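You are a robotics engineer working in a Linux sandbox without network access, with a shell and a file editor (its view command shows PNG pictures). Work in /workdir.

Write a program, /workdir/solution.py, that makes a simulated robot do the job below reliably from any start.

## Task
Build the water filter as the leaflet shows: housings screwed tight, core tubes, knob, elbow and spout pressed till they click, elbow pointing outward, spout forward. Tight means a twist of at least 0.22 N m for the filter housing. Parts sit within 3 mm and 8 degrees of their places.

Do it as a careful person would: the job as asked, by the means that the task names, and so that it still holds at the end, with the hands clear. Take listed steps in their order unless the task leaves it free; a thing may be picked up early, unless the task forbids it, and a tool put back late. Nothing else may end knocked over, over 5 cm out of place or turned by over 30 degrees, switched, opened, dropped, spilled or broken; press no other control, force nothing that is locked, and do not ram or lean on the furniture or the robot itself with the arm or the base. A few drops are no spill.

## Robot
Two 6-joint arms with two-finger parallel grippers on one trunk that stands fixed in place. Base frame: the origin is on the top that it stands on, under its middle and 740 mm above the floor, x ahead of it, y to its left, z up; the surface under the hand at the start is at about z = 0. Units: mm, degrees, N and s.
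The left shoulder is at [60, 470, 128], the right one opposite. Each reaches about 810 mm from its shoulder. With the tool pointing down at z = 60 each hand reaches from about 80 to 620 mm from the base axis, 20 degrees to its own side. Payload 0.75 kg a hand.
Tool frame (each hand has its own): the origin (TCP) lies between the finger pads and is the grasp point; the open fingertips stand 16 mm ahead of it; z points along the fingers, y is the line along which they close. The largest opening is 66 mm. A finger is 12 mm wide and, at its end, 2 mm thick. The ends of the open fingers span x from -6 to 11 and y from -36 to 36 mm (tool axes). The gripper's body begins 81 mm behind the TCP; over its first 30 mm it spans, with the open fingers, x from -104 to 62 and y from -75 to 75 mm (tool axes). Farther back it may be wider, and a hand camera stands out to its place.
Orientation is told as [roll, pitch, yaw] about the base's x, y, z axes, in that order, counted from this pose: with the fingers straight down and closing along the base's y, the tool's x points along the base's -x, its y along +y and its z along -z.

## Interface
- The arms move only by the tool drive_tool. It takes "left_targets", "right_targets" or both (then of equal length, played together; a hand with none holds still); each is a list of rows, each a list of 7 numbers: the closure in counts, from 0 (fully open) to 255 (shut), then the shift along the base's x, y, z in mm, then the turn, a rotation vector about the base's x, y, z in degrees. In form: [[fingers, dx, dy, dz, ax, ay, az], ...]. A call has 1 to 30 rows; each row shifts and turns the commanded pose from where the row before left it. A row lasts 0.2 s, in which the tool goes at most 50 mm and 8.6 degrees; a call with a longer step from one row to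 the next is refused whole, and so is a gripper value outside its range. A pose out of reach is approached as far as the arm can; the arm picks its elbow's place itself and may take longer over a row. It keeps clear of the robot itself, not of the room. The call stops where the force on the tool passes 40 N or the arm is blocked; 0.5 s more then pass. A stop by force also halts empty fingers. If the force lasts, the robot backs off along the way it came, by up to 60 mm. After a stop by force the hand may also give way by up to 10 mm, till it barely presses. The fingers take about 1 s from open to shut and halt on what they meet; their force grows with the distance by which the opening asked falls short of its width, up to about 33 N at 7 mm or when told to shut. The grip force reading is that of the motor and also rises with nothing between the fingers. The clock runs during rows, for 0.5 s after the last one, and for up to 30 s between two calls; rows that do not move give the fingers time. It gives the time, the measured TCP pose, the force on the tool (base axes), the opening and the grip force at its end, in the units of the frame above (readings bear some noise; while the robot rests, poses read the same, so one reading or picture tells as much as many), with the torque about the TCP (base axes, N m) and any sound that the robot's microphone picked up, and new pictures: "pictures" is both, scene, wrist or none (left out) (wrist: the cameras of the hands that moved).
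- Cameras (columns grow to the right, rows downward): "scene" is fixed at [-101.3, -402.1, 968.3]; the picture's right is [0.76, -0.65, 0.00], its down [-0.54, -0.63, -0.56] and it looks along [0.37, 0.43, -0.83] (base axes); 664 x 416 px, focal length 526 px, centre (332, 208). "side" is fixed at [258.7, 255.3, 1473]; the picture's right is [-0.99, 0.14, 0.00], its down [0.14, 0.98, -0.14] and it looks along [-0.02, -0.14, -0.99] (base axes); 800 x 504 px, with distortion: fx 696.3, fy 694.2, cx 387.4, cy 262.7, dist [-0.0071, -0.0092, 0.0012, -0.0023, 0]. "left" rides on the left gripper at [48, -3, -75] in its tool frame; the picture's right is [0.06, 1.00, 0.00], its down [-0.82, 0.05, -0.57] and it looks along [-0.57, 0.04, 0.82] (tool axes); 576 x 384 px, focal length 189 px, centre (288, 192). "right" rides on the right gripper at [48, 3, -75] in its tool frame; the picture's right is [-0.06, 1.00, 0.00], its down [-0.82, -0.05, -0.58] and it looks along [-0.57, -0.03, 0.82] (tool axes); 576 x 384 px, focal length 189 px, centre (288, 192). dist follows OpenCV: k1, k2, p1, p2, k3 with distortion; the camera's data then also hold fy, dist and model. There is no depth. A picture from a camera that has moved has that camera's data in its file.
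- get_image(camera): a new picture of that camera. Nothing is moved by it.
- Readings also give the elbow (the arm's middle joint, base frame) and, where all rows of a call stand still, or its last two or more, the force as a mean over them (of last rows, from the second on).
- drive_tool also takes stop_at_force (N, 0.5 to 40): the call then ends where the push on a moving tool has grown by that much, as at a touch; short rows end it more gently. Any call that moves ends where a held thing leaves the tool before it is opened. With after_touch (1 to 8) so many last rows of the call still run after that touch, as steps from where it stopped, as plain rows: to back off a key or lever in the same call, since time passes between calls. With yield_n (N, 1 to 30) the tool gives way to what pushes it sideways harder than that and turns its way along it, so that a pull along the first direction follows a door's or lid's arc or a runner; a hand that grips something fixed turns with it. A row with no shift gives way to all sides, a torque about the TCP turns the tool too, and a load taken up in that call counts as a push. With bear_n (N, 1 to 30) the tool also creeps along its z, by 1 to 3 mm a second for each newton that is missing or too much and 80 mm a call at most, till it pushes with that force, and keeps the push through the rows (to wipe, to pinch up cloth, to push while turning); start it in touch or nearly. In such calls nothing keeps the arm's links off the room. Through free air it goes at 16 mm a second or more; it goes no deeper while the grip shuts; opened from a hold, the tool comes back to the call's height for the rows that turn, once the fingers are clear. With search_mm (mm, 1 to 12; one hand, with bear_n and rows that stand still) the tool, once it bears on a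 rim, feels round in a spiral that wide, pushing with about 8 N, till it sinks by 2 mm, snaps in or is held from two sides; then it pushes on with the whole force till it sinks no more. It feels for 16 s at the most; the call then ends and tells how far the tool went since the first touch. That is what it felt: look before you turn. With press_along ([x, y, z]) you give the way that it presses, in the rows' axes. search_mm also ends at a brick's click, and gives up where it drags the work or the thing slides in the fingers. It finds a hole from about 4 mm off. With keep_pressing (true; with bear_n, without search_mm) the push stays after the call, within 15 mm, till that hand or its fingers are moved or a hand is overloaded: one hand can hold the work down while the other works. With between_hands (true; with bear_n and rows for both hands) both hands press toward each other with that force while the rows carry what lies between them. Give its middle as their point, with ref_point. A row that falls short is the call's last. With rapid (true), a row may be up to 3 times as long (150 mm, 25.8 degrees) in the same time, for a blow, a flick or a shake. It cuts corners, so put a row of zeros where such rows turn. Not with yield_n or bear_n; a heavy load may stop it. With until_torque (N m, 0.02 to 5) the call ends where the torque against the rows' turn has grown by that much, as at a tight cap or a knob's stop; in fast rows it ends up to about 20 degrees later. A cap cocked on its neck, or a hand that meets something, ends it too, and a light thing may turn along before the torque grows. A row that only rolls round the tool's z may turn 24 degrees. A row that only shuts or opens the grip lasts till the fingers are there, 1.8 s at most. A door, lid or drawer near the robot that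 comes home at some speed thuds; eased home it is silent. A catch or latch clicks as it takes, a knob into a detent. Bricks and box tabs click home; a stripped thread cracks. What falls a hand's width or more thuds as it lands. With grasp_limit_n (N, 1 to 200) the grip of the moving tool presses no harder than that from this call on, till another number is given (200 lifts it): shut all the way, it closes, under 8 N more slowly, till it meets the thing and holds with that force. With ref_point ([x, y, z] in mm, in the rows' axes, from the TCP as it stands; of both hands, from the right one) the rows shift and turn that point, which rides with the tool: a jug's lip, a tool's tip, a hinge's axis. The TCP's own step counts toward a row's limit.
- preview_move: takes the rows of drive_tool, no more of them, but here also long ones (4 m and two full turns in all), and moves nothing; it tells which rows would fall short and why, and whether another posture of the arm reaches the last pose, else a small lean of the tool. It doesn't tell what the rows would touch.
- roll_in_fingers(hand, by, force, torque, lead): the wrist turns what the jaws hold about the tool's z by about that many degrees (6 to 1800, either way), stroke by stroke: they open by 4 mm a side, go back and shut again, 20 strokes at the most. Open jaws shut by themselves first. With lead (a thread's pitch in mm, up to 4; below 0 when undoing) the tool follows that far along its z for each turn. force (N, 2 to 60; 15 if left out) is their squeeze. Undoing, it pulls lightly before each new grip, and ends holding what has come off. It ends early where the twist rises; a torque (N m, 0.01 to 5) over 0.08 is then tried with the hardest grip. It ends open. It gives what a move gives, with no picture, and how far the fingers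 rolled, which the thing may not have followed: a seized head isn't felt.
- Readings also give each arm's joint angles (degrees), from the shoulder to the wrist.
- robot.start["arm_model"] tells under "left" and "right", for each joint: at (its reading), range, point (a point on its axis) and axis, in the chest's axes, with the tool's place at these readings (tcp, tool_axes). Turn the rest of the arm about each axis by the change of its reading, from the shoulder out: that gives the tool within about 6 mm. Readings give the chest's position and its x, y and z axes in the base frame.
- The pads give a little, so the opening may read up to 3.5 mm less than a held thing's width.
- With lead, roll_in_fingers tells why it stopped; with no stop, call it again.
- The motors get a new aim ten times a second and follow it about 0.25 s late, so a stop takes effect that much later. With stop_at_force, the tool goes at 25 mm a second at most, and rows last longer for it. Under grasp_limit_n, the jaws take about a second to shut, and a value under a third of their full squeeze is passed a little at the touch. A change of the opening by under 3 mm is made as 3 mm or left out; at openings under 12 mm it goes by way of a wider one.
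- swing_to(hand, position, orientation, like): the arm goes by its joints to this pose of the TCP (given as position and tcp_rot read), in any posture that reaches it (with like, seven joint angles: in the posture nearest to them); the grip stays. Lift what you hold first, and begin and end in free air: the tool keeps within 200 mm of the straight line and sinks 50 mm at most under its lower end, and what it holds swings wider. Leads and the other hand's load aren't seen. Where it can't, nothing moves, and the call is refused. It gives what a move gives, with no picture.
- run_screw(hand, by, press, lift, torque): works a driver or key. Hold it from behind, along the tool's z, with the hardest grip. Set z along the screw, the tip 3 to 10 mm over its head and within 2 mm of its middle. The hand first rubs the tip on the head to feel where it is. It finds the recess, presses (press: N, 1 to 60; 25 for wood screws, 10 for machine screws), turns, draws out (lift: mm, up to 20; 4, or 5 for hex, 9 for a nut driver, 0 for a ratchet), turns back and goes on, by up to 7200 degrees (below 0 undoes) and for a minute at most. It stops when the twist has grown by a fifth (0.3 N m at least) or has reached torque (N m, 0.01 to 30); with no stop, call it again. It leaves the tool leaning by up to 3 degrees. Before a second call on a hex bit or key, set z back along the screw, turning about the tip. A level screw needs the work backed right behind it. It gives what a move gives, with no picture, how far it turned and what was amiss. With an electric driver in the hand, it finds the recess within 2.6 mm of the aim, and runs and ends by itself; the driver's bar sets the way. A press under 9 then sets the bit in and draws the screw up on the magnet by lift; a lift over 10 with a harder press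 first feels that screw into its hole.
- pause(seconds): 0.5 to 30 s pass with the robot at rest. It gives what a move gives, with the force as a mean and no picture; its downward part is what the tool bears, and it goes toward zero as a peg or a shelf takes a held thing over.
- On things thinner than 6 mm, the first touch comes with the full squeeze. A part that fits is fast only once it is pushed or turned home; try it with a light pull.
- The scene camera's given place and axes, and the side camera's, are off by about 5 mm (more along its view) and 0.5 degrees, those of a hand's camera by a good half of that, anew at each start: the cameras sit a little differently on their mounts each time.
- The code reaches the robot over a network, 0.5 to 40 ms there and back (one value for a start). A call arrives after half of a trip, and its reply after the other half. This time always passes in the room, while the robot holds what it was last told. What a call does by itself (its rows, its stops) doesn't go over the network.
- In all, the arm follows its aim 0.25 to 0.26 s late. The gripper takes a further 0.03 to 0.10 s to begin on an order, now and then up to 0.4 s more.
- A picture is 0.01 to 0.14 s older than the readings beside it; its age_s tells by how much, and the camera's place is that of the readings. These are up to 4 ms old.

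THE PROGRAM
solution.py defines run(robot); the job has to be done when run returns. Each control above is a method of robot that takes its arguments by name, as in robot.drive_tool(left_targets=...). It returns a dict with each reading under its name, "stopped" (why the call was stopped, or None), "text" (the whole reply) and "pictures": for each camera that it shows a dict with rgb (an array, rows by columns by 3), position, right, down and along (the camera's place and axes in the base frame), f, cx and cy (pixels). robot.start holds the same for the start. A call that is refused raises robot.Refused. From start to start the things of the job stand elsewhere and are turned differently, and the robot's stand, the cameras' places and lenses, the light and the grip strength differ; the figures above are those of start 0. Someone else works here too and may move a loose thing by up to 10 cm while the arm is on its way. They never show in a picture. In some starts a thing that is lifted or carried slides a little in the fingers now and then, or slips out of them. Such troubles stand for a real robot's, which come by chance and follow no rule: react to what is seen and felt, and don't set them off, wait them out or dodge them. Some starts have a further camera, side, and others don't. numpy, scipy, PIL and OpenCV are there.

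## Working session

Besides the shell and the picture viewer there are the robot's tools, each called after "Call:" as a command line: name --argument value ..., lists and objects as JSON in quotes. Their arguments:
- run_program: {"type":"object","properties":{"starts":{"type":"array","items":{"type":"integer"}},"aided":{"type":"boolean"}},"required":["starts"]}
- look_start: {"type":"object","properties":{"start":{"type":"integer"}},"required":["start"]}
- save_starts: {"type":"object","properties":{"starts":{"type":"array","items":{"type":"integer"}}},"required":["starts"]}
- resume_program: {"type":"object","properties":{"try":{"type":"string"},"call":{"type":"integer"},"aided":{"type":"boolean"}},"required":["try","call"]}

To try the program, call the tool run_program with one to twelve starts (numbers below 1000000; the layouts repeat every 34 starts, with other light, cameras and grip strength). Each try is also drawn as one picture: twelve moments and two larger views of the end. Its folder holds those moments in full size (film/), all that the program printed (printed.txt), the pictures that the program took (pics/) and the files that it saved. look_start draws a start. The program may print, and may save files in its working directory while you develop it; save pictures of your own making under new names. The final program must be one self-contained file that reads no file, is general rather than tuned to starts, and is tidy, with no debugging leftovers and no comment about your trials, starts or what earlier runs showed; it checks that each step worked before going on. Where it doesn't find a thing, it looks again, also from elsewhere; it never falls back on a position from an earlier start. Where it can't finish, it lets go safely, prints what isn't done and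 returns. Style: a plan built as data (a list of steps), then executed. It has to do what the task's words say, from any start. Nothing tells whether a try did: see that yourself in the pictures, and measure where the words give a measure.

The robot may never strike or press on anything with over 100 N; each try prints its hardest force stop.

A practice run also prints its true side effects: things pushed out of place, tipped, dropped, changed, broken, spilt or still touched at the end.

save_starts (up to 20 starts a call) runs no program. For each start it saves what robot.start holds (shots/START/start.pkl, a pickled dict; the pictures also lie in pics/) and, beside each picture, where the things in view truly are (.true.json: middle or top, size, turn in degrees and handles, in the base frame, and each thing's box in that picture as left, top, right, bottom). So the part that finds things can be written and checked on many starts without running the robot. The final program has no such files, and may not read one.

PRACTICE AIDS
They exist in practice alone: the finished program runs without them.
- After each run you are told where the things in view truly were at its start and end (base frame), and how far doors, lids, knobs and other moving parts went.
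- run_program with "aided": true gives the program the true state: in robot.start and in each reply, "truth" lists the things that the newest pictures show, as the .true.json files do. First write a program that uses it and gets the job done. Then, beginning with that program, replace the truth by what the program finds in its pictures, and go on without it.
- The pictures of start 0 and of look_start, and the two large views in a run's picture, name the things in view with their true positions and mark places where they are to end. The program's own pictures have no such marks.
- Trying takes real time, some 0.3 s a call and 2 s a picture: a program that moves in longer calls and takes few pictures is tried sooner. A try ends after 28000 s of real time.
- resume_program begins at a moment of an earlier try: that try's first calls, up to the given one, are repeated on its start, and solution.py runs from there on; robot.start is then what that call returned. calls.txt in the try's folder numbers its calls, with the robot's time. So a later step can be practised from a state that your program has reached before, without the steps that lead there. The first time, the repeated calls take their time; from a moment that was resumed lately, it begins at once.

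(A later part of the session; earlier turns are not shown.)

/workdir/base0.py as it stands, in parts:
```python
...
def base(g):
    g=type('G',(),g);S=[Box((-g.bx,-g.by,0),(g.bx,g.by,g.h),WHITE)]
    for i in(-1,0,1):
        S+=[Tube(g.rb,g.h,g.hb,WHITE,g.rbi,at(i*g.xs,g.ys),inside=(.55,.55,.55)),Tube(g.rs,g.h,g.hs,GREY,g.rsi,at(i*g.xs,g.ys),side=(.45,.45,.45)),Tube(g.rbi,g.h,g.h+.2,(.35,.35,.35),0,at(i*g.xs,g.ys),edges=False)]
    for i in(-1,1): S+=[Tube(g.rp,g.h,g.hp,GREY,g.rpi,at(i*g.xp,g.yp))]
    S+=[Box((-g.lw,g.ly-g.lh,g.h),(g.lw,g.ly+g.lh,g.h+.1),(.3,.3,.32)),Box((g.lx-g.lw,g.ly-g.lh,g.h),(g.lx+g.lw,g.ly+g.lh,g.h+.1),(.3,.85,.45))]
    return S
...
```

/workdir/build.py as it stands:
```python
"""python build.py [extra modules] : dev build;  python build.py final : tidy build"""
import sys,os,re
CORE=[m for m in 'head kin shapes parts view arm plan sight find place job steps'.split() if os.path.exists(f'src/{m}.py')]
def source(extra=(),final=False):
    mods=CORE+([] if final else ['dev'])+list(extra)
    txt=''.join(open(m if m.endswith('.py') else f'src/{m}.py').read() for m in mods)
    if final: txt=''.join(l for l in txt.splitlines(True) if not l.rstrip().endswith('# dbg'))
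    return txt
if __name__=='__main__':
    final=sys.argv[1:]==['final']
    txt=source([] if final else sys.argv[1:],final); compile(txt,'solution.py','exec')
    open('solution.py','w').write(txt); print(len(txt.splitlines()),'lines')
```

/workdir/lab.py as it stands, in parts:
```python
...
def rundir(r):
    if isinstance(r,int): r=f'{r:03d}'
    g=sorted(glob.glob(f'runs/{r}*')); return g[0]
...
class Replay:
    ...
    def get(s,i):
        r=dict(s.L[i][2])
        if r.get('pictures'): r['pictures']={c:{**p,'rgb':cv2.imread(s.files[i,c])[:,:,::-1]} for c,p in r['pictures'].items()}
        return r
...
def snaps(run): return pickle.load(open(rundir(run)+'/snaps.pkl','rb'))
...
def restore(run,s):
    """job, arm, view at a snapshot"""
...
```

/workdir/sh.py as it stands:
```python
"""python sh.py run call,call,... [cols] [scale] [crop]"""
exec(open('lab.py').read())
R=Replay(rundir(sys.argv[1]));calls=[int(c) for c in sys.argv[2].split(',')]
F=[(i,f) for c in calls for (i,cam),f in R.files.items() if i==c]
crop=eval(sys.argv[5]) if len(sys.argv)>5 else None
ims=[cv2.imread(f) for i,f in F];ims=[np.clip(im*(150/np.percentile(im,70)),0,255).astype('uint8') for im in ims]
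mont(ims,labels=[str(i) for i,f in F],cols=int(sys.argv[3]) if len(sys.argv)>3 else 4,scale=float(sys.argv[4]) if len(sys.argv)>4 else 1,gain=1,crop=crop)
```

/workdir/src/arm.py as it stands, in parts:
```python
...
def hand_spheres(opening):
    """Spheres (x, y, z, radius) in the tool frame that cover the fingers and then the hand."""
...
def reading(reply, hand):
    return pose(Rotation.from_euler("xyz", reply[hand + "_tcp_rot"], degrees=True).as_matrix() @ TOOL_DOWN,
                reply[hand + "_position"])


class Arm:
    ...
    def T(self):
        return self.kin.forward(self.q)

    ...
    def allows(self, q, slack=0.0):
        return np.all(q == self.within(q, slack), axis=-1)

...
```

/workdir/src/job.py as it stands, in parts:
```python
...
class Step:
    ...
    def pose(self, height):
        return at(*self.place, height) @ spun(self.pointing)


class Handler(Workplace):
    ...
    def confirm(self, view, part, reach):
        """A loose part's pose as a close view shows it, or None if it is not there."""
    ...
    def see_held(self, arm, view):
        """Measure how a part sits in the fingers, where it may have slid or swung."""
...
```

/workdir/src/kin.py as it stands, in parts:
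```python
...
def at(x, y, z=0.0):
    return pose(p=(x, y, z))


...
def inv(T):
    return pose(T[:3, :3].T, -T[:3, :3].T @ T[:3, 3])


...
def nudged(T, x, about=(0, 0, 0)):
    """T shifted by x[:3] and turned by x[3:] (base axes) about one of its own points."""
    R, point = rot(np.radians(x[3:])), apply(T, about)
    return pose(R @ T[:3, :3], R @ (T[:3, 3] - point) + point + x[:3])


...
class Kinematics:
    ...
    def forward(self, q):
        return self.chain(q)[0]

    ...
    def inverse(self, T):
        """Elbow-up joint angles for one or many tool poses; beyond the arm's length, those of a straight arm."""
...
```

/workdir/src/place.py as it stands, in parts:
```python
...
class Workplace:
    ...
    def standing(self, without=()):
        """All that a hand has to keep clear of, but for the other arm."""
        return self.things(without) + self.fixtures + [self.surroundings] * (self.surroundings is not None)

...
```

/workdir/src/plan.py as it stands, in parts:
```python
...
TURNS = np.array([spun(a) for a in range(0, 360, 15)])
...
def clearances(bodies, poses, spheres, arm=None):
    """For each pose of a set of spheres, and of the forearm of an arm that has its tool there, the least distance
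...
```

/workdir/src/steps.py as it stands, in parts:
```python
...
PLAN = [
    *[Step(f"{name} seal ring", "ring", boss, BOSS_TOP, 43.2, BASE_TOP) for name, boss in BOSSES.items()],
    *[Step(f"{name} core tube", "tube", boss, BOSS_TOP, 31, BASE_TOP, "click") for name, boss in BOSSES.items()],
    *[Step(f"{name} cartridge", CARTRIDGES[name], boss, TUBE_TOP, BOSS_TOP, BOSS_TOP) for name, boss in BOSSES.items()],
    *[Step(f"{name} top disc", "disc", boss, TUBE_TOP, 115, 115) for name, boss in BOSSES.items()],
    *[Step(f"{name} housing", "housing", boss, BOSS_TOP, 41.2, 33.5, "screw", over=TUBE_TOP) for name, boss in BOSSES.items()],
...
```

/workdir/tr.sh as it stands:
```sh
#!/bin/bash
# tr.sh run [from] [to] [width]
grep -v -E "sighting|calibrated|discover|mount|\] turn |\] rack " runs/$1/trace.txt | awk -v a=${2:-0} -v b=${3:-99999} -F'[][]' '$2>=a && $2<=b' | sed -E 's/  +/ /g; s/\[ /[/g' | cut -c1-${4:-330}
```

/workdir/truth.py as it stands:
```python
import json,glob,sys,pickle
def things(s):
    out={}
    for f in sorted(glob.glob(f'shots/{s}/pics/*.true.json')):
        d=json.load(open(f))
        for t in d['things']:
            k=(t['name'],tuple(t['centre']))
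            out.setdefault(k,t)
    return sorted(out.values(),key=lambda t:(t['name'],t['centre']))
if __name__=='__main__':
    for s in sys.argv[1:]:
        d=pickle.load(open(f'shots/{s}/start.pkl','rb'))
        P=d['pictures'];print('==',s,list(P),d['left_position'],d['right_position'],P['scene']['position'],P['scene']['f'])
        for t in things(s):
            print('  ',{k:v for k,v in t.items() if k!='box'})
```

```bash
cd /workdir && python sh.py 016_start0 64,68,80,82,85,90,95,104,142,143,163,168 4 0.75; ./tr.sh 016_start0 28 56 190 | grep -v "settle\|resync\|sink"; grep -n "discover" runs/016_start0/trace.txt | sed -n 13,20p | cut -c1-200
```

```text
[28] STEP sediment seal ring
[29] choose sediment seal ring left 2.13 3.70 0 6 [293.46 374.22 16.84] None
[31] confirm ring 0.59 [0.13 0.65 0.46 -0. 0.03 -0.07] [0.59 0.59]
[32] confirm ring 0.64 [-0.09 -0.01 -0. 0.04 0.1 0.05] [0.64 0.64]
[34] gripped 4.20 33.10 [0.48 -0.19 0.4 -0.08 0.49 0.32]
[35] held ring 4.20 0.49 [0.28 0.42 0.54 1.27 -0.2 0.83] 0.47 [0.06 -0.42 2.73 2.15 -3.49 0.4 ]
[36] held ring 3.80 0.58 [-0.01 -0.33 0.18 -0.79 0.05 -0.05] 0.60 [-0.02 -0.36 0.57 -0.4 0.35 -0.07]
[36] base 294 403 [0.05 0.49 -0.06 0.32 0.15 0.11]
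[43] enter ring [0.35 -0.09 41.17 0.42 -0.03 -0.1 ]
[46] base 304 419 [-0.1 -0.02 0.1 0.42 0.05 0.02]
[46] FITTED sediment seal ring 0.84 [0.09 0.28 -1.15 -0.07 0.42 0.33] [0.83 0.84 0.84 0.31]
[46] STEP carbon seal ring
[47] choose carbon seal ring left 2.14 3.70 0 6 [386.21 391.94 18.21] None
[48] confirm ring 0.64 [0.78 0.77 -0.93 0.04 0.07 0.05] [0.64 0.63]
[49] confirm ring 0.62 [0.16 -0.11 -0.86 0.05 0.07 0.09] [0.62 0.62]
[51] gripped 4.20 33.50 [-0.56 0.62 -1.71 0.08 0.18 0.44]
[52] held ring 4.20 0.50 [-0.05 0.4 0.29 1. -0.12 -0.3 ] 0.51 [-0.29 -0.09 1.99 1.96 -1.77 -0.19]
[53] held ring 3.60 0.58 [-0.03 -0.18 -0.15 1.03 -0.21 -0.29] 0.60 [-0.12 -0.18 -0.58 0.57 -0.83 -0.04]
[53] base 430 506 [-0.22 -0.54 -0.5 0.01 0.01 -0.11]
100:[78] discover ring [(0.61, 237, 42, 3)] [0.61 0.1  0.1  0.  ]
103:[83] discover ring [(0.58, 237, 44, 3)] [0.58 0.11 0.08 0.  ]
106:[88] discover ring [(0.62, 237, 44, 3)] [0.62 0.1  0.08 0.  ]
109:[93] discover ring [(0.56, 237, 44, 3)] [0.56 0.08 0.06 0.  ]
112:[98] discover ring [(0.6, 237, 44, 3)] [0.6  0.12 0.07 0.  ]
116:[103] discover ring [(0.59, 237, 45, 3)] [0.59 0.11 0.06 0.  ]
119:[106] discover ring [] [0.53 0.07 0.07 0.  ]
120:[107] discover ring [] [0.51 0.07 0.07 0.  ]
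```

View /workdir/v/a.png

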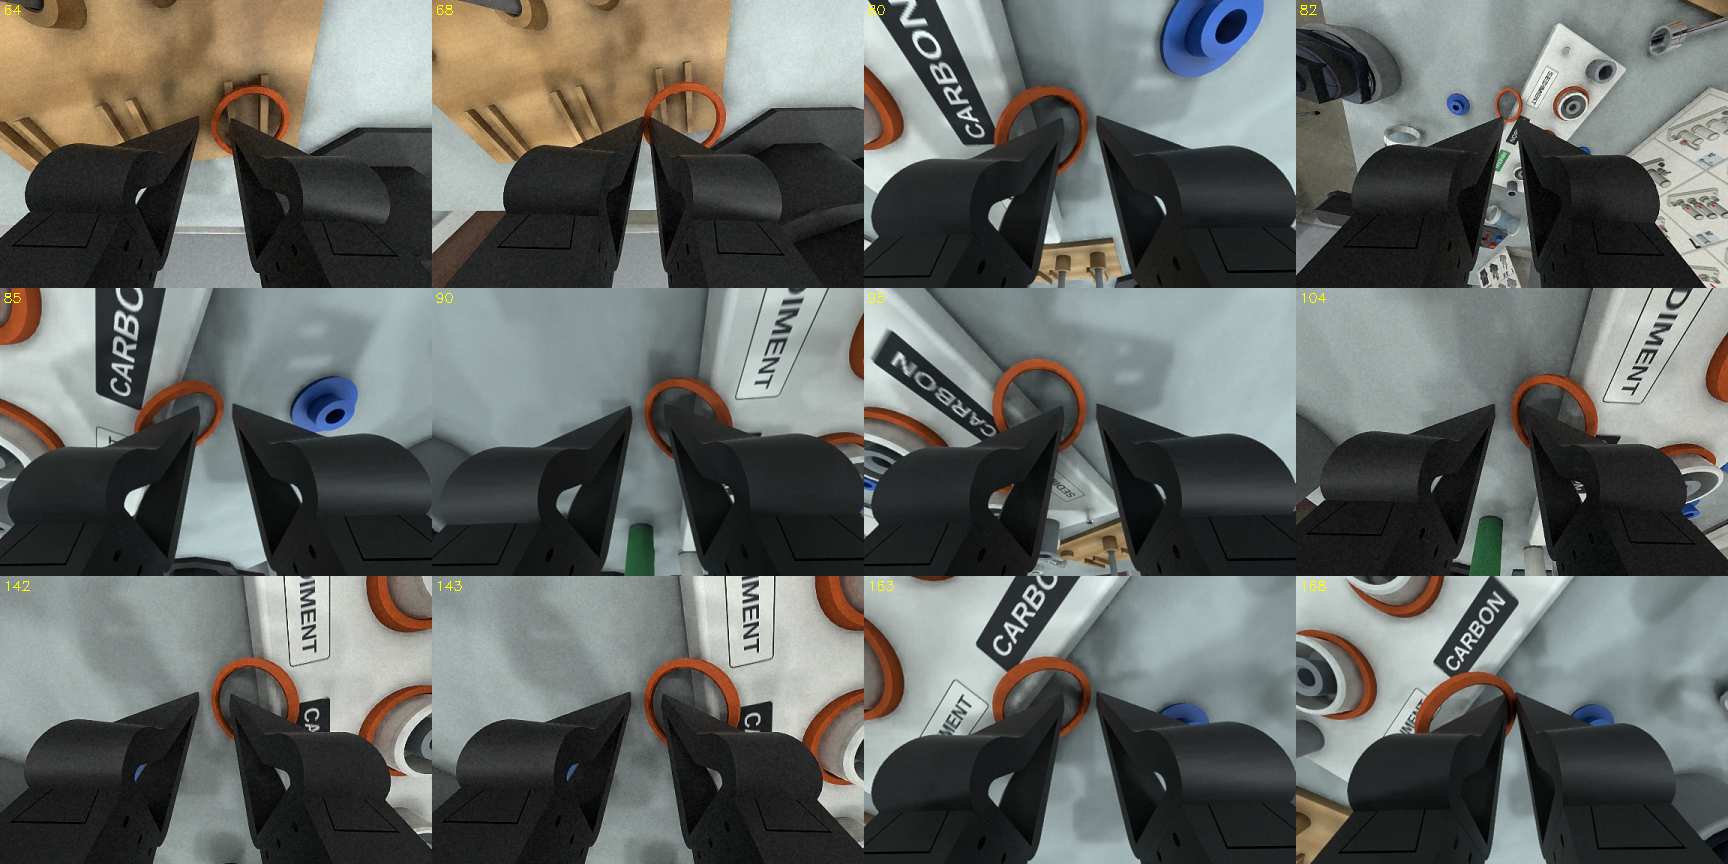

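```bash
cd /workdir && cat > t31.py <<'E'
exec(open('lab.py').read())
run='016_start0'
s=[s for s in snaps(run) if s['n']==68 and s['tag']=='held'][0]
j,arm,v=restore(run,s);j.see_held(arm,v);step=PLAN[2]
target=j.base.T@step.pose(step.free+3);tools=target@TURNS@inv(arm.carried)
q=arm.kin.inverse(tools);print(np.c_[q,arm.allows(q,2),arm.allows(arm.kin.inverse(at(0,0,11.7)@tools),4),clearances(j.standing(),tools,hand_spheres(16),arm).min(1)])
print(arm.offset,arm.carried)
L=pickle.load(open(rundir(run)+'/log.pkl','rb'))
for i in range(66,74): print(i,L[i][0],len(L[i][1].get('left_targets',[])),L[i][2].get('t'),L[i][2].get('left_position'),L[i][2].get('left_width'))
E
python t31.py; ./tr.sh 016_start23 138 152 190 | grep -v "settle\|resync\|sink"; grep "discover tube" runs/016_start23/trace.txt | cut -c1-200
```

```text
[[ -62.56   66.2    11.23    1.32  100.66 -137.89    0.      0.      3.8 ]
 [ -62.42   66.1    11.23    1.78  101.15 -152.65    0.      0.      3.8 ]
 [ -62.4    66.01   11.23    2.13  101.75 -167.55    0.      0.      3.8 ]
 [ -62.5    65.91   11.23    2.33  102.42  177.41    0.      0.      3.8 ]
 [ -62.72   65.82   11.23    2.37  103.12  162.22    0.      0.      3.8 ]
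 [ -63.03   65.75   11.23    2.25  103.8   146.89    0.      0.      3.8 ]
 [ -63.43   61.48   19.74    1.92  100.11  131.29    0.      0.      3.8 ]
 [ -63.88   60.03   22.61    1.49   99.15  115.74    1.      0.      3.8 ]
 [ -64.35   59.97   22.73    0.95   99.42  100.19    1.      0.      3.8 ]
 [ -64.8    61.24   20.22    0.35  100.84   84.66    0.      0.      3.8 ]
 [ -65.21   65.74   11.23   -0.29  105.33   69.12    0.      0.      3.8 ]
 [ -65.54   65.81   11.23   -0.91  105.1    53.65    0.      0.      3.8 ]
 [ -65.76   65.9    11.23   -1.45  104.71   38.29    0.      0.      3.8 ]
 [ -65.87   66.     11.23   -1.9   104.18   23.09    0.      0.      3.8 ]
 [ -65.87   66.09   11.23   -2.2   103.56    8.04    0.      0.      3.8 ]
 [ -65.74   66.19   11.23   -2.35  102.88   -6.86    0.      0.      3.8 ]
 [ -65.51   66.27   11.23   -2.35  102.21  -21.61    0.      0.      3.8 ]
 [ -65.2    66.33   11.23   -2.19  101.57  -36.25    0.      0.      3.8 ]
 [ -64.81   66.38   11.23   -1.9   101.01  -50.79    0.      0.      3.8 ]
 [ -64.38   66.41   11.23   -1.48  100.56  -65.28    0.      0.      3.8 ]
 [ -63.94   66.41   11.23   -0.97  100.26  -79.73    0.      0.      3.8 ]
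 [ -63.51   66.38   11.23   -0.4   100.11  -94.19    0.      0.      3.8 ]
 [ -63.12   66.34   11.23    0.2   100.13 -108.68    0.      0.      3.8 ]
 [ -62.8    66.28   11.23    0.78  100.31 -123.24    0.      0.      3.8 ]]
[ 0.81 -0.16 -0.12 -1.17  2.01  3.36] [[ 0.97 -0.26  0.01  3.26]
 [-0.26 -0.97 -0.04 26.19]
 [ 0.02  0.04 -1.   17.94]
 [ 0.    0.    0.    1.  ]]
66 drive_tool 2 163.0 [231.8, 355.0, 35.4] 21.6
67 drive_tool 2 164.3 [231.8, 355.5, 35.4] 4.0
68 drive_tool 6 166.1 [232.3, 357.6, 69.8] 4.0
69 drive_tool 1 167.3 [232.8, 358.1, 70.0] 4.0
70 drive_tool 5 168.9 [231.4, 360.9, 99.4] 4.0
71 swing_to 0 169.6 [231.8, 360.5, 100.1] 4.0
72 drive_tool 30 176.9 [172.6, 25.2, 105.4] 0.0
73 drive_tool 1 177.7 [173.6, 25.6, 105.6] 0.0
[140] rubbed 2.50 [1.89 -0.66 43.21 -0.24 0.24 0.56]
[141] enter tube [0.27 -0.32 39.48 0.56 0.32 0.34]
[146] TOLD heard: snap
[146] pressed 6 [0.84 -1.69 28.49 0.18 0.05 -0.11] [0.6, -7.2, 19.9] heard: snap
[149] base 423 456 [0.67 0.32 0.17 0.12 0.22 0.09]
[149] FITTED carbon core tube 0.44 [2.39 0.45 16.04 0.51 -2.33 -0.04] [0.44 0.39 0.37 0.44]
[149] STEP mineral core tube
[150] TROUBLE mineral core tube there is no way to bring the tube to its place
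[28] discover tube [(0.87, 145, 246, 63), (0.64, 200, 244, 63), (0.43, 714, 559, 5), (0.43, 254, 243, 63), (0.43, 698, 593, 5)] [0.87 0.64 0.43 0.43 0.43 0.32 0.28 0.27]
```

```bash
cd /workdir && ./tr.sh 016_start13 208 240 170 | grep -v "settle\|resync"; ./tr.sh 016_start13 352 420 170 | grep -v "settle\|resync\|sink";  ./tr.sh 016_start13 690 760 170 | grep -v "settle\|resync\|sink"
```

```text
[208] confirm disc 0.59 [0.45 -0.46 1.62 -0.06 -0.18 0.11] [0.59 0.59]
[210] gripped 20.40 33.10 [-0.74 0.25 -1.46 0.17 0.55 0.26]
[211] held disc 20.40 0.40 [-0.96 0.09 0.17 -0. 0.15 -0. ] 0.40 [-0.81 0.12 0.87 0.02 -1.55 -0. ]
[212] held disc 20.40 0.47 [0.02 -0.01 -0.08 0.02 -0.01 -0. ] 0.47 [0.04 0. -0.15 0.07 -0.02 -0. ]
[212] base 219 254 [0.24 0.99 0.24 0.14 -0.19 0.15]
[214] sink [0.81 0.07 10.57 -0.39 -0.31 0.29] [0.8, -0.4, 2.3]
[215] sink [0.31 1.36 10.3 -0.12 -0.18 0.28] [-4.3, 10.7, -4.4]
[216] rubbed 2.50 [0.91 1.43 142.15 -0.13 0.04 0.15]
[217] sink [-0.17 0.74 11.06 -0.12 0.04 0.15] [-1.6, 3.7, -1.4]
[218] sink [0.32 -0.26 11.22 -0.4 -0.09 0.07] [-2.2, 6.4, 0.6]
[220] rubbed 4.50 [2.12 1.3 141.76 0.01 -0.01 0.35]
[221] sink [0.75 0.61 11.26 0.01 -0. 0.15] [-2.8, 11.7, -5.1]
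[222] sink [0.58 -0.47 9.15 -0.35 0.04 0.18] [4.2, -11.3, 3.4]
[223] sink [0.45 0.06 9.06 -0.26 0.09 0.17] [-1.4, 3.3, -1.7]
[224] sink [0.55 0.06 9.07 -0.26 0.09 0.17] [-1.7, 4.0, -0.3]
[224] enter disc [0.55 0.06 140.07 -0.26 0.09 0.17]
[224] TROUBLE sediment top disc the disc did not go into its place
[228] held disc 20.40 0.40 [0.08 -0. 0.16 -0.03 -0.27 0. ] 0.43 [0.24 0.03 0.56 -0.03 -1.97 0. ]
[228] base 280 304 [0.32 0.26 0.47 0.25 -0.62 -0.18]
[232] sink [-0.07 0.16 6.87 0.19 0.41 -0.05] [-1.5, 5.5, 0.5]
[233] sink [0.26 -0.4 4.97 0.09 0.42 -0.03] [2.7, -8.3, 3.4]
[234] sink [-0.03 -0.02 2.57 0.09 0.41 -0.01] [3.4, -7.9, 4.7]
[235] sink [0.44 -0.47 1.14 -0.01 0.32 0.02] [3.9, -7.2, 4.2]
[236] sink [-0.07 0.26 0.34 0.09 0.31 0.02] [2.1, -7.8, 3.8]
[236] enter disc [-0.07 0.26 131.34 0.09 0.31 0.02]
[238] sink [0.48 0.13 0.01 0.3 0.17 0.08] [1.2, -6.7, 2.7]
[352] roll 1101.71 0.45 54.40 [0.8, -5.4, 13.1]
[355] base 336 354 [0.42 1.34 0.84 0.21 -0.5 0.1 ]
[355] FITTED sediment housing 0.55 [0.2 -1.8 -1.09 -1.02 0.11 0. ] [0.54 0.55 0.37]
[355] STEP carbon housing
[358] choose carbon housing right 11.02 72 -60 12 [304.93 -315.88 28.68] [0. 0. 1. 225. -315. 0.]
[359] confirm housing 0.51 [-1.4 -1.88 -0.42 0.1 -0.19 2.15] [0.51 0.44]
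[360] TROUBLE carbon housing a pose was out of reach
[363] choose carbon housing right 10.14 72 -90 12 [302.51 -315.78 28.68] [-0.53 -0.85 -0.01 451.37 -24.34 28.68]
[364] confirm housing 0.56 [0.27 -0.41 0.12 0.24 -0.44 -0.27] [0.56 0.56]
[365] confirm housing 0.59 [-0.24 -0.28 -0.01 0.25 -0.46 0.06] [0.59 0.59]
[367] gripped 54.10 33.60 [0.62 1.24 -0.1 0.42 -0.55 -0.22]
[368] held housing 54.10 0.53 [-0.24 0.23 -0.54 -0.01 0.34 0.92] 0.33 [3.52 0.08 -7.77 -0.04 4.63 -0.38]
[369] held housing 54.10 0.57 [0.11 -0.13 -0.18 -0. 0.12 0.11] 0.58 [0.11 -0.13 -0.19 -0. 0.13 0.11]
[373] stood [-1.66 3.18 0.91 0.23 -0.32 0.6 ]
[376] confirm housing 0.68 [0.85 -0.78 0.97 0.21 -0.13 0.87] [0.68 0.68]
[376] choose carbon housing right 7.14 72 -60 12 [449.29 -21.51 28.68] [0. 0. 1. 135. -240. 0.]
[377] confirm housing 0.51 [1.62 -0.66 0.2 -0. 0. -0.03] [0.51 0.34]
[378] confirm housing 0.48 [1.06 -0.85 -0.08 -0.25 0.15 -0.53] [0.48 0.46]
[379] gripped 54.10 33.00 [-0.02 -1.53 -1.4 -0.44 0.38 -0.57]
[380] TOLD stopped in row 6 (right hand): the held thing left the tool; the commanded pose is now the measured one
[380] TROUBLE carbon housing stopped in row 6 (right hand): the held thing left the tool; the commanded pose is now the measured one
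[386] choose carbon housing right 10.86 72 60 0 [450.58 -19.88 28.68] [0. 0. 1. 255. -255. 0.]
[387] confirm housing 0.49 [-1.13 0.28 -0.05 0.11 -0.06 0.16] [0.49 0.43]
[388] confirm housing 0.44 [0.43 0.85 0.31 0.07 -0.04 0.07] [0.44 0.4 ]
[390] gripped 54.10 32.70 [0.24 -0.22 0.54 -0.35 0. 0.1 ]
[391] held housing 54.10 SLID 0.26 [0.07 -0.08 0.67 -0.12 0.81 0.33] 0.45 [-3.54 -0.56 6.75 -0.01 -0.04 0.01]
[393] held housing 54.10 0.37 [-0.14 -0.07 0.16 -0. 0.03 0.01] 0.34 [-1.93 -0.34 -2.74 -0.4 -2.62 0.33]
[396] stood [0.65 0.3 0.16 0.01 -0.02 0.09]
[399] confirm housing 0.69 [-2.23 1.52 -0.58 0.28 0.07 -0.06] [0.69 0.57]
[399] choose carbon housing right 0.16 110 10 17 [253.59 -253.06 0. ] None
[399] route 31 16 4
[400] TOLD stopped in row 27 (right hand): the force on the tool passed its limit at 40 N (the readings are from after the stop); the commanded pose is now the measured o
[400] TROUBLE carbon housing stopped in row 27 (right hand): the force on the tool passed its limit at 40 N (the readings are from after the stop); the commanded pose is 
[403] choose carbon housing right 0.19 110 10 19 [253.59 -253.06 0. ] None
[404] confirm housing 0.32 [9.42 -6.53 0.47 -0.13 -0.01 0.02] [0.32 0.08]
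[404] choose carbon housing right 0.20 110 10 19 [263.01 -259.58 0. ] None
[405] confirm housing 0.25 [14.92 -1.64 0.03 -0. 0.09 -0.02] [0.25 0.24]
[409] choose carbon housing right 0.21 110 10 1 [263.27 -258.63 -1.08] None
[410] confirm housing 0.50 [2.17 0.08 -0.69 -0.34 0.31 -0.63] [0.5 0.46]
[411] confirm housing 0.53 [-0.77 -0.46 0.18 -0.01 -0.5 0.06] [0.53 0.5 ]
[413] gripped 54.70 32.40 [0.57 0.13 0.08 0.12 -0.04 -0.05]
[414] held housing 54.70 0.47 [0.32 -0.01 -0.16 -0.37 -0.2 0.1 ] 0.46 [-0.32 -0.21 -1.06 -1.04 3.02 0.09]
[415] held housing 54.70 0.37 [-0.97 -0.47 0.56 0.09 0.9 -0.03] 0.28 [-1.96 0.03 3.08 0.48 -2.15 -0.04]
[415] base 144 154 [1.15 -0.82 0. -0.2 -0.26 0.08]
[693] gripped 8.20 33.20 [-3.04 -1.15 -2.21 -0.32 0.45 -1.17]
[694] held spout 8.20 SLID 0.32 [0.18 -0.5 0.59 -0.01 -0.54 -0.95] 0.54 [3.73 -0.03 -8.35 0.14 -1.88 0.71]
[696] held spout 8.20 0.51 [0.16 -0.12 0.09 0.05 0.32 -0.31] 0.54 [0.09 -0.17 -0.23 0.09 0.79 -0.35]
[699] stood [0.93 -0.92 3.99 -0.47 -0.16 0.19]
[702] confirm spout 0.56 [-13.83 -24.44 1.09 0.24 -0.21 -75.15] [0.56 0.56 0.53]
[702] choose spout right 6.21 85 0 12 [435.62 -83. 0. ] None
[703] route 82 17 4
[704] TOLD stopped in row 23 (right hand): the force on the tool passed its limit at 40 N (the readings are from after the stop); the commanded pose is now the measured o
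[704] TROUBLE spout stopped in row 23 (right hand): the force on the tool passed its limit at 40 N (the readings are from after the stop); the commanded pose is now the m
[707] choose spout left 6.56 11 30 0 [435.62 -83. 0. ] [0. 0. 1. 390. 90. 0.]
[709] confirm spout 0.16 [0.98 26.23 -0.13 0.1 0.11 95.22] [0.16 0.16 0.16]
[713] choose spout right 15.21 70 60 19 [412.21 -124.31 18.19] [0. 0. 1. 390. 90. 0.]
[713] route 890 80 5
[714] confirm spout 0.74 [1.45 -0.45 -0.43 -0.02 -0.03 0.07] [0.74 0.74]
[715] confirm spout 0.73 [0.59 -0.01 -1.32 -0.04 -0.1 0.63] [0.73 0.73]
[719] gripped 0.00 25.30 [-0.93 -2.94 -14.74 -0.9 1.07 -0.68]
[722] TROUBLE spout the fingers missed the spout
[725] choose spout right 18.21 70 90 19 [414.24 -125.69 16.78] [0.83 0.55 -0.08 357.73 -318.6 16.78]
[726] confirm spout 0.65 [0.11 -0.19 -1.5 0.07 0.11 -0.48] [0.65 0.64]
[727] confirm spout 0.63 [-0.14 -0.03 -1.41 0.07 0.12 -0.03] [0.63 0.63]
[731] gripped 8.80 32.90 [-0.68 -0.31 0.03 -0.46 0.07 0.03]
[732] held spout 8.80 0.51 [-0.08 -0.71 -0.6 0. 0.21 -0.3 ] 0.54 [-0.56 -0.54 -1.49 0.01 1.41 -0.3 ]
[733] held spout 8.80 0.50 [-0.11 0.03 0.42 0.01 0.43 -0.4 ] 0.42 [-6.86 0.63 13.53 -0.05 -23.39 -0.25]
[737] stood [0.3 -0.98 -1.35 0.26 0.31 0.16]
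[740] confirm spout 0.74 [-0.2 0.19 -2.27 -0.01 0.07 -0.24] [0.74 0.74]
[740] choose spout right 13.99 40 60 19 [357.76 -319.02 16.78] [0. 0. 1. 420. -225. 0.]
[741] confirm spout 0.74 [-0.62 0.12 -0.24 -0.07 0.08 0.43] [0.74 0.74]
[742] confirm spout 0.70 [-0.13 0.05 -0.62 0.04 -0.04 -0.06] [0.7 0.7]
[743] gripped 8.80 33.00 [0.02 0.52 0.48 -0.07 -0.03 0.08]
[744] held spout 8.80 0.51 [-0.03 -0.83 0.51 0.02 -0.09 -0.89] 0.58 [-0.57 0. -2.94 0.09 4.46 0.11]
[745] held spout 8.80 SLID 0.55 [-0.03 -0.05 -1.25 0.02 0.1 -0.45] 0.69 [-0.55 0.87 -4.54 0.04 4.97 0.99]
[748] stood [2.12 1.03 0.91 0.12 -0.36 -0.15]
[751] confirm spout 0.71 [-1.7 -14.63 -1.14 -0.33 0.58 -33.3 ] [0.71 0.68 0.67]
[751] choose spout right 2.68 11 30 21 [423.44 -228.51 0. ] None
[752] confirm spout 0.69 [-31.07 23.25 1.11 -0.85 -0.04 -178.1 ] [0.69 0.69 0.69]
[752] choose spout right 2.69 11 30 19 [423.37 -224.91 0. ] None
[754] confirm spout 0.29 [6.85 1.98 1.05 0.07 -0.08 -62.72] [0.29 0.29 0.28]
[756] TROUBLE spout there is no way to bring the spout to its place
[759] TROUBLE spout there is no way to bring the spout to its place
```

```bash
cd /workdir && python sh.py 016_start13 212,228,359,399,402,404,702,709,714,715,751,752,754,755,756,757 4 0.75; ./tr.sh 016_start13 713 722 170;  grep -n "discover" runs/016_start13/trace.txt | tail -8 | cut -c1-200; cat > t32.py <<'E'
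"""t32.py run a b : calls"""
import pickle,sys,glob,numpy as np
L=pickle.load(open(sorted(glob.glob(f'runs/{sys.argv[1]}*'))[0]+'/log.pkl','rb'))
for i in range(int(sys.argv[2]),int(sys.argv[3])+1):
    n,k,r,t=L[i];h='left' if 'left_targets' in k or k.get('hand')=='left' else 'right'
    print(i,n[:5],h[0],len(k.get(h+'_targets',[])),r.get('t'),r.get(h+'_position'),r.get(h+'_tcp_rot'),r.get(h+'_width'),r.get(h+'_contact_force'),r.get(h+'_joint angles'),r.get('stopped') or '')
E
python t32.py 016_start13 359 361;python t32.py 016_start13 397 402; python t32.py 016_start13 702 705; python t32.py 016_start13 714 719
```

```text
[713] choose spout right 15.21 70 60 19 [412.21 -124.31 18.19] [0. 0. 1. 390. 90. 0.]
[713] route 890 80 5
[714] confirm spout 0.74 [1.45 -0.45 -0.43 -0.02 -0.03 0.07] [0.74 0.74]
[715] confirm spout 0.73 [0.59 -0.01 -1.32 -0.04 -0.1 0.63] [0.73 0.73]
[715] settle 0 [-2.7 -6.17 -14.12 -1.17 1.95 -0.1 ]
[716] settle 1 [-1.02 -4.95 -14.44 -0.98 1.54 -0.52]
[717] settle 2 [-0.13 -3.94 -14.54 -0.9 1.28 -0.73]
[718] settle 3 [-0.43 -3.24 -14.84 -0.86 1.16 -0.78]
[719] gripped 0.00 25.30 [-0.93 -2.94 -14.74 -0.9 1.07 -0.68]
[722] TROUBLE spout the fingers missed the spout
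44:[28] discover spout [(0.54, 414, 192, 7)] [0.54 0.29 0.28 0.24 0.17 0.17 0.17 0.17]
421:[386] discover housing [(0.77, 420, -71, 28)] [0.77]
443:[407] discover housing [] [0.53 0.24 0.15 0.15 0.14 0.13 0.1  0.09]
444:[408] discover housing [] [0.51 0.15 0.15 0.15 0.11 0.11 0.1  0.08]
445:[409] discover housing [(0.56, 263, -259, 59)] [0.56 0.22 0.16 0.14 0.13 0.12 0.09 0.08]
725:[712] discover spout [] [0.46 0.32 0.25 0.25 0.21 0.21 0.19 0.19]
726:[713] discover spout [(0.59, 498, -147, 9)] [0.59 0.32 0.25 0.22 0.21 0.21 0.21 0.2 ]
768:[756] discover spout [(0.6, 510, -176, 3)] [0.6  0.47 0.29 0.28 0.27 0.27 0.26 0.25]
359 drive r 13 705.4 [238.1, -348.2, 37.7] [1.4, -30.7, 23.4] 65.6 [-2.9, 3.7, 8.3] [41.5, -30.6, 0.0, 164.2, -25.2, 18.3, 39.7] 
360 drive r 11 707.8 [235.2, -352.5, 47.0] [2.0, -30.7, 25.1] 65.6 [-2.8, -0.1, 10.8] [38.3, -35.0, 0.0, 164.1, -13.3, 21.0, 23.8] 
361 drive r 1 708.6 [235.5, -352.7, 46.2] [2.0, -30.6, 24.9] 65.6 [-2.2, -0.7, 9.4] [38.3, -34.7, 0.0, 164.2, -13.7, 20.8, 24.3] 
397 drive r 1 794.1 [264.6, -259.3, 78.3] [1.3, -59.8, 146.9] 54.1 [4.2, 0.4, 1.6] [18.9, 19.9, 0.0, 114.7, 41.8, 92.2, -146.0] 
398 drive r 2 795.7 [264.6, -259.4, 78.3] [1.3, -59.8, 147.0] 66.0 [0.3, 0.6, -0.3] [18.9, 19.9, 0.0, 114.7, 41.8, 92.2, -146.1] 
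399 drive r 9 798.0 [298.8, -280.0, 148.3] [0.8, -59.7, 148.0] 66.0 [-1.7, 0.3, -8.3] [14.7, 16.0, 0.0, 104.2, 39.9, 105.5, -139.6] 
400 drive r 27 805.1 [264.1, -247.9, 133.9] [0.1, -13.4, 43.4] 66.0 [2.3, 2.0, 6.0] [48.1, -16.0, 0.0, 126.4, -1.2, 56.3, 5.1] stopped in row 27 (right hand): the force on the tool passed its limit at 40 N (the readings are from after the stop); the commanded pose is now the measured one
401 drive r 1 805.8 [263.7, -247.6, 134.2] [0.2, -13.4, 43.4] 66.0 [-0.6, 1.5, -4.5] [48.1, -16.0, 0.0, 126.4, -1.0, 56.3, 5.0] 
402 drive r 5 807.4 [263.7, -247.5, 168.1] [0.3, -13.4, 43.3] 66.0 [1.3, 0.6, -9.5] [48.1, -18.1, 0.0, 121.4, -0.9, 63.3, 5.0] 
702 drive l 10 1412.4 [427.8, -38.6, 108.4] [4.5, -56.2, -95.1] 19.4 [12.3, -12.3, -4.7] [43.0, 36.2, 0.0, 76.5, 64.2, 42.2, -90.5] 
703 drive l 22 1419.3 [296.8, 504.8, 289.2] [3.3, -1.2, -1.0] 19.4 [9.1, -0.9, 5.9] [-5.8, -22.6, 0.0, 101.0, -3.2, 100.1, -7.4] 
704 drive r 23 1424.8 [443.6, -80.3, 138.0] [-4.0, -2.6, 102.8] 26.2 [-17.1, -18.7, -6.3] [45.5, 37.6, 0.0, 51.0, 0.0, 86.7, -57.3] stopped in row 23 (right hand): the force on the tool passed its limit at 40 N (the readings are from after the stop); the commanded pose is now the measured one
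705 drive r 1 1425.5 [444.0, -79.9, 138.1] [-4.2, -2.7, 102.8] 26.2 [-0.1, 0.5, -2.5] [45.4, 37.6, 0.0, 51.0, 0.0, 86.5, -57.3] 
714 drive r 27 1469.5 [484.9, -160.1, 34.2] [9.3, 33.7, -23.6] 26.2 [-8.2, -3.6, 9.1] [24.8, 51.7, 0.0, 51.6, 31.2, 92.7, 48.2] 
715 drive r 6 1471.3 [487.1, -154.7, 32.8] [10.8, 33.4, -22.4] 26.2 [17.0, 9.6, 19.6] [25.0, 52.3, 0.0, 50.8, 31.7, 92.1, 47.4] 
716 drive r 2 1472.4 [485.4, -155.9, 33.1] [10.4, 33.7, -22.2] 26.2 [-4.2, 1.3, 19.8] [25.0, 52.3, 0.0, 50.8, 31.6, 92.7, 47.3] 
717 drive r 2 1473.3 [484.5, -156.9, 33.2] [10.2, 33.9, -22.1] 26.2 [11.2, 9.3, 22.1] [25.0, 52.3, 0.0, 50.8, 31.6, 93.1, 47.3] 
718 drive r 2 1474.2 [484.8, -157.6, 33.5] [10.1, 34.0, -22.1] 26.2 [-17.4, -2.2, 19.6] [24.9, 52.4, 0.0, 50.6, 31.6, 93.3, 47.3] 
719 drive r 2 1475.6 [485.3, -157.9, 33.4] [10.1, 34.1, -22.2] 0.0 [-22.1, -6.0, 19.3] [24.9, 52.4, 0.0, 50.6, 31.6, 93.3, 47.4] 
```

View /workdir/v/a.png

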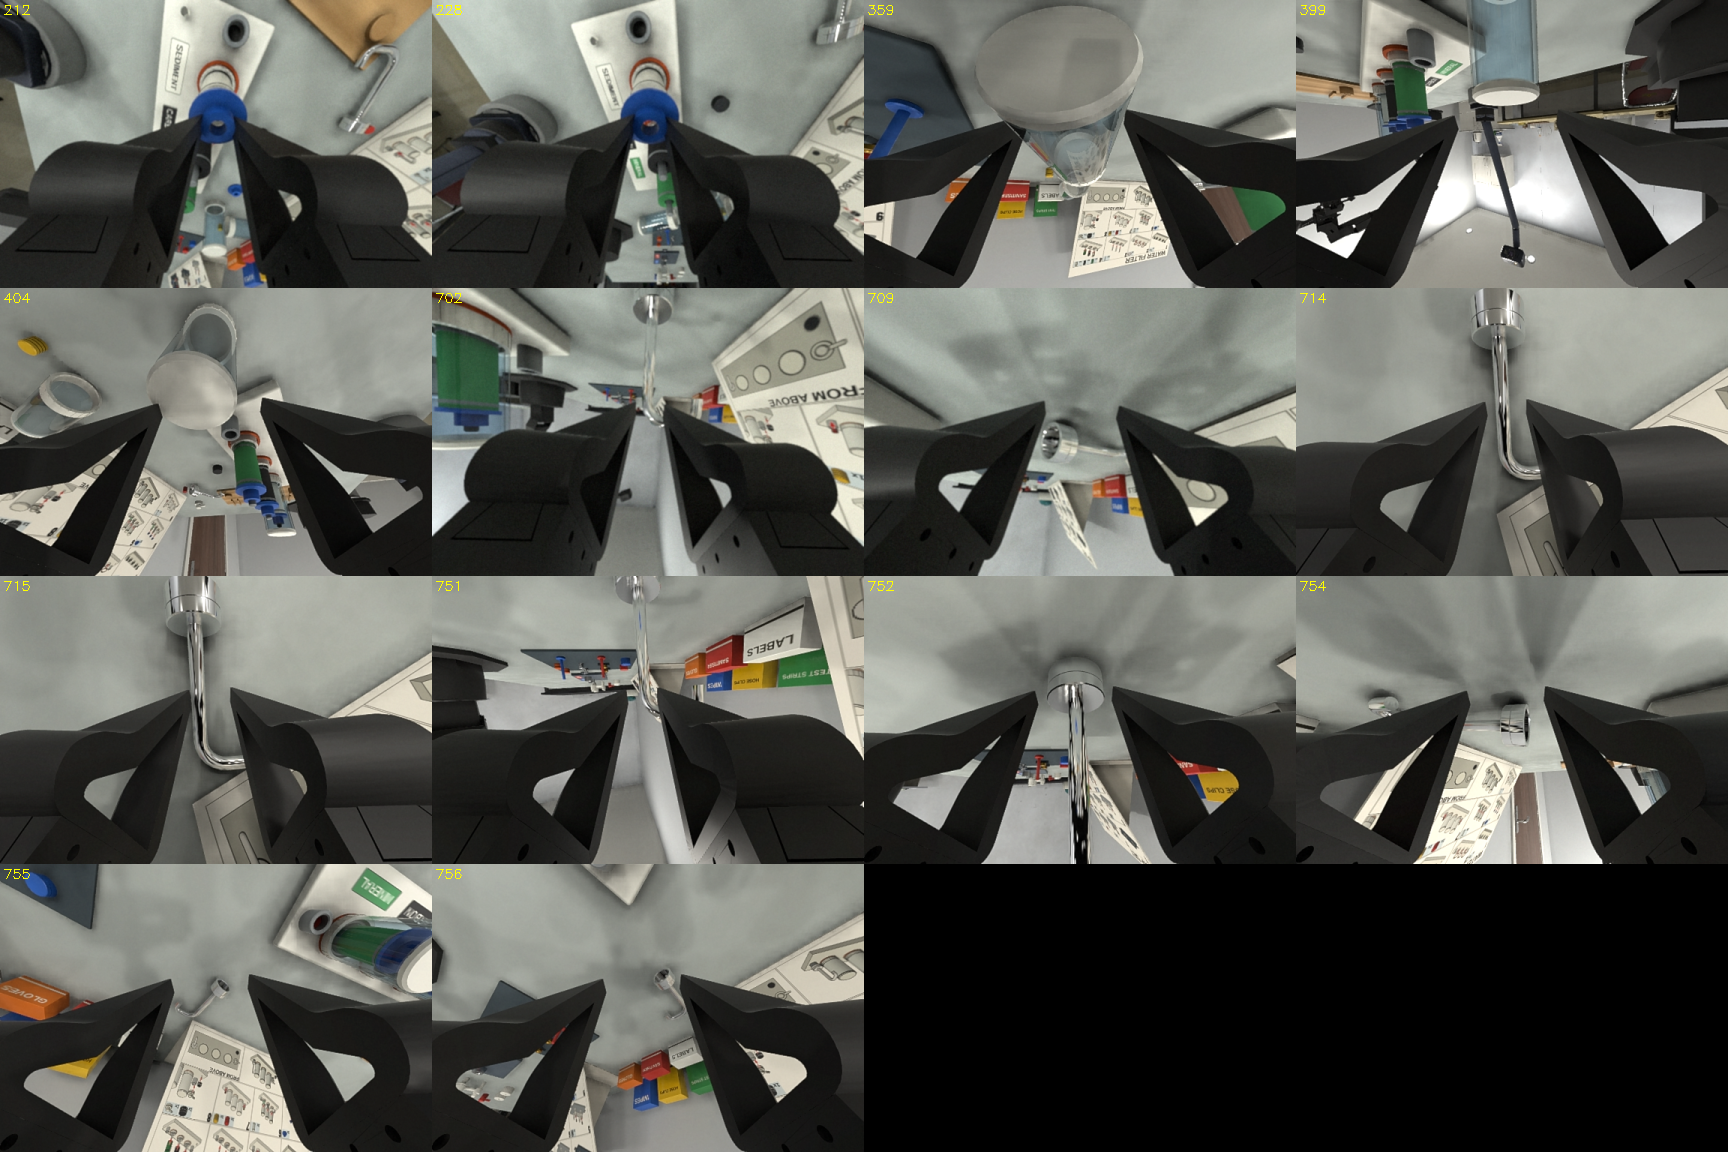

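```bash
cd /workdir && cat > t33.py <<'E'
exec(open('lab.py').read())
run='016_start13'
L=pickle.load(open(rundir(run)+'/log.pkl','rb'))
s=[s for s in snaps(run) if s['n']==399 and s['tag']=='confirm'][0]
j,arm,v=restore(run,s);p=j.parts[s['part']];print(p.T[:3,3],arm.offset)
j.confirm(v,p,8);print(p.T[:3,3])
T=reading(L[399][2],'right');print(T[:3,3],arm.T[:3,3])
for row in L[400][1]['right_targets']:
    T=nudged(T,np.array(row[1:]));q=arm.kin.inverse(T)+arm.offset;U=arm.kin.forward(q)
    print(np.array(row[1:]).round(1),U[:3,3].round(),q.round(),clearances([p],U[None],hand_spheres(66)).round(1))
print(L[400][2]['text'][:600])
arm.reply=L[400][2];print(arm.T[:3,3],arm.q)
E
python t33.py
```

```text
[ 255.82 -254.58    0.  ] [ 0.4   0.34 -0.36 -0.76  0.34 -1.42]
[ 253.59 -253.06    0.  ]
[ 298.8 -280.   148.3] [ 298.03 -280.42  146.9 ]
[-0.9  0.9 -0.7  0.  -0.1  0.4] [ 297. -280.  146.] [  15.   16.  104.   39.  106. -141.] [[25. 25.]]
[-0.5 -0.1 15.9  0.   0.   0. ] [ 297. -280.  162.] [  15.   15.  103.   40.  108. -139.] [[25. 25.]]
[-1.2 -0.5 15.9 -0.  -0.   0.1] [ 296. -280.  178.] [  15.   13.  101.   40.  110. -138.] [[25.]]
[-7.6  3.3 -8.2 -7.4  0.5 -3.3] [ 288. -277.  170.] [  17.   12.  104.   38.  107. -130.] [[25. 25.]]
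[-5.6  2.5 -3.2 -6.8 -0.  -3.1] [ 282. -274.  167.] [  19.   10.  105.   36.  104. -123.] [[25. 25.]]
[-5.1  2.1 -3.  -6.5 -0.4 -3.5] [ 277. -272.  164.] [  20.    8.  106.   34.  102. -115.] [[25. 25.]]
[-4.6  1.7 -2.8 -6.1 -0.7 -3.8] [ 273. -271.  161.] [  22.    7.  107.   32.  100. -108.] [[25.  19.7]]
[-4.1  1.3 -2.5 -5.7 -1.  -4. ] [ 269. -269.  159.] [  24.    5.  108.   30.   97. -101.] [[25.  15.1]]
[-3.6  1.1 -2.1 -5.3 -1.3 -4.3] [ 265. -268.  156.] [ 25.   3. 109.  29.  95. -93.] [[25.  11.7]]
[-3.1  0.9 -1.8 -4.9 -1.6 -4.5] [ 262. -267.  155.] [ 27.   1. 110.  27.  93. -86.] [[25.   9.5]]
[-2.6  0.7 -1.4 -4.4 -1.8 -4.7] [ 260. -267.  153.] [ 29.  -1. 111.  25.  90. -78.] [[25.   8.4]]
[-2.2  0.7 -1.  -3.9 -2.  -4.9] [ 258. -266.  153.] [ 30.  -2. 112.  23.  88. -71.] [[25.   8.4]]
[-1.7  0.7 -0.5 -3.4 -2.2 -5.1] [ 256. -265.  152.] [ 32.  -4. 113.  21.  86. -63.] [[25.   9.3]]
[-1.4  0.7 -0.  -2.9 -2.4 -5.2] [ 255. -265.  152.] [ 34.  -6. 114.  18.  83. -56.] [[25. 11.]]
[-1.   0.8  0.4 -2.4 -2.5 -5.3] [ 254. -264.  153.] [ 35.  -8. 115.  16.  81. -49.] [[25.  13.2]]
[-0.7  1.   0.9 -1.8 -2.6 -5.4] [ 253. -263.  154.] [ 37. -10. 116.  14.  78. -41.] [[25.  15.9]]
[-0.5  1.2  1.5 -1.3 -2.6 -5.4] [ 253. -261.  155.] [ 39. -11. 118.  12.  76. -34.] [[25.  19.2]]
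[-0.3  1.4  2.  -0.7 -2.6 -5.5] [ 252. -260.  157.] [ 41. -13. 119.  10.  74. -26.] [[25.  22.7]]
[-0.2  1.6  2.5 -0.2 -2.6 -5.4] [ 252. -258.  160.] [ 43. -15. 120.   8.  71. -18.] [[25. 25.]]
[-0.2  1.9  3.   0.4 -2.6 -5.4] [ 252. -256.  163.] [ 45. -17. 121.   5.  69. -11.] [[25. 25.]]
[-0.2  2.2  3.6  0.9 -2.5 -5.3] [ 252. -254.  167.] [ 46. -19. 122.   3.  67.  -3.] [[25. 25.]]
[-0.3  2.4  4.1  1.5 -2.4 -5.2] [ 252. -251.  171.] [ 48. -20. 123.   1.  64.   5.] [[25. 25.]]
[ 1.1  1.2 -9.1 -1.3  1.2 -0. ] [ 253. -250.  162.] [ 48. -18. 123.   1.  64.   5.] [[25. 25.]]
[  1.    0.9 -20.3  -0.   -0.   -0.1] [ 253. -249.  142.] [ 48. -17. 125.   1.  60.   5.] [[25.   9.2]]
[ -0.   -0.2 -20.   -0.   -0.   -0.1] [ 253. -249.  121.] [ 48. -16. 128.   1.  56.   5.] [[25.   1.7]]
[ -1.   -1.3 -19.6  -0.   -0.   -0.1] [ 252. -251.  102.] [ 48. -14. 131.   1.  52.   5.] [[25.   2.9]]
[0. 0. 0. 0. 0. 0.] [ 252. -251.  102.] [ 48. -14. 131.   1.  52.   5.] [[25.   2.9]]
t: 805.1
left_position: [292.7, 506.5, 285.9]
left_tcp_rot: [3.3, -0.9, -0.5]
left_contact_force: [0.0, 0.0, 0.1]
left_wrist_torque: [0.0, 0.02, 0.03]
left_width: 66.0
left_gripper_force: 0.0
left_joint angles: [-6.2, -23.2, 0.0, 102.1, -3.2, 99.9, -7.3]
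left_elbow: [-2.9, 463.2, 427.1]
right_position: [264.1, -247.9, 133.9]
right_tcp_rot: [0.1, -13.4, 43.4]
right_contact_force: [2.3, 2.0, 6.0]
right_wrist_torque: [-0.45, 0.19, -0.07]
right_width: 66.0
right_gripper_force: 0.0
right_joint angles: [48.1, -16.0, 0.0, 126.4, -1.2, 56.3, 5.1]
right_elbow: [42.9, -489.0, 433.0]
right joints allow a
[ 264.71 -247.37  133.94] [ 48.47 -15.72 126.08  -1.94  56.6    3.77]
```

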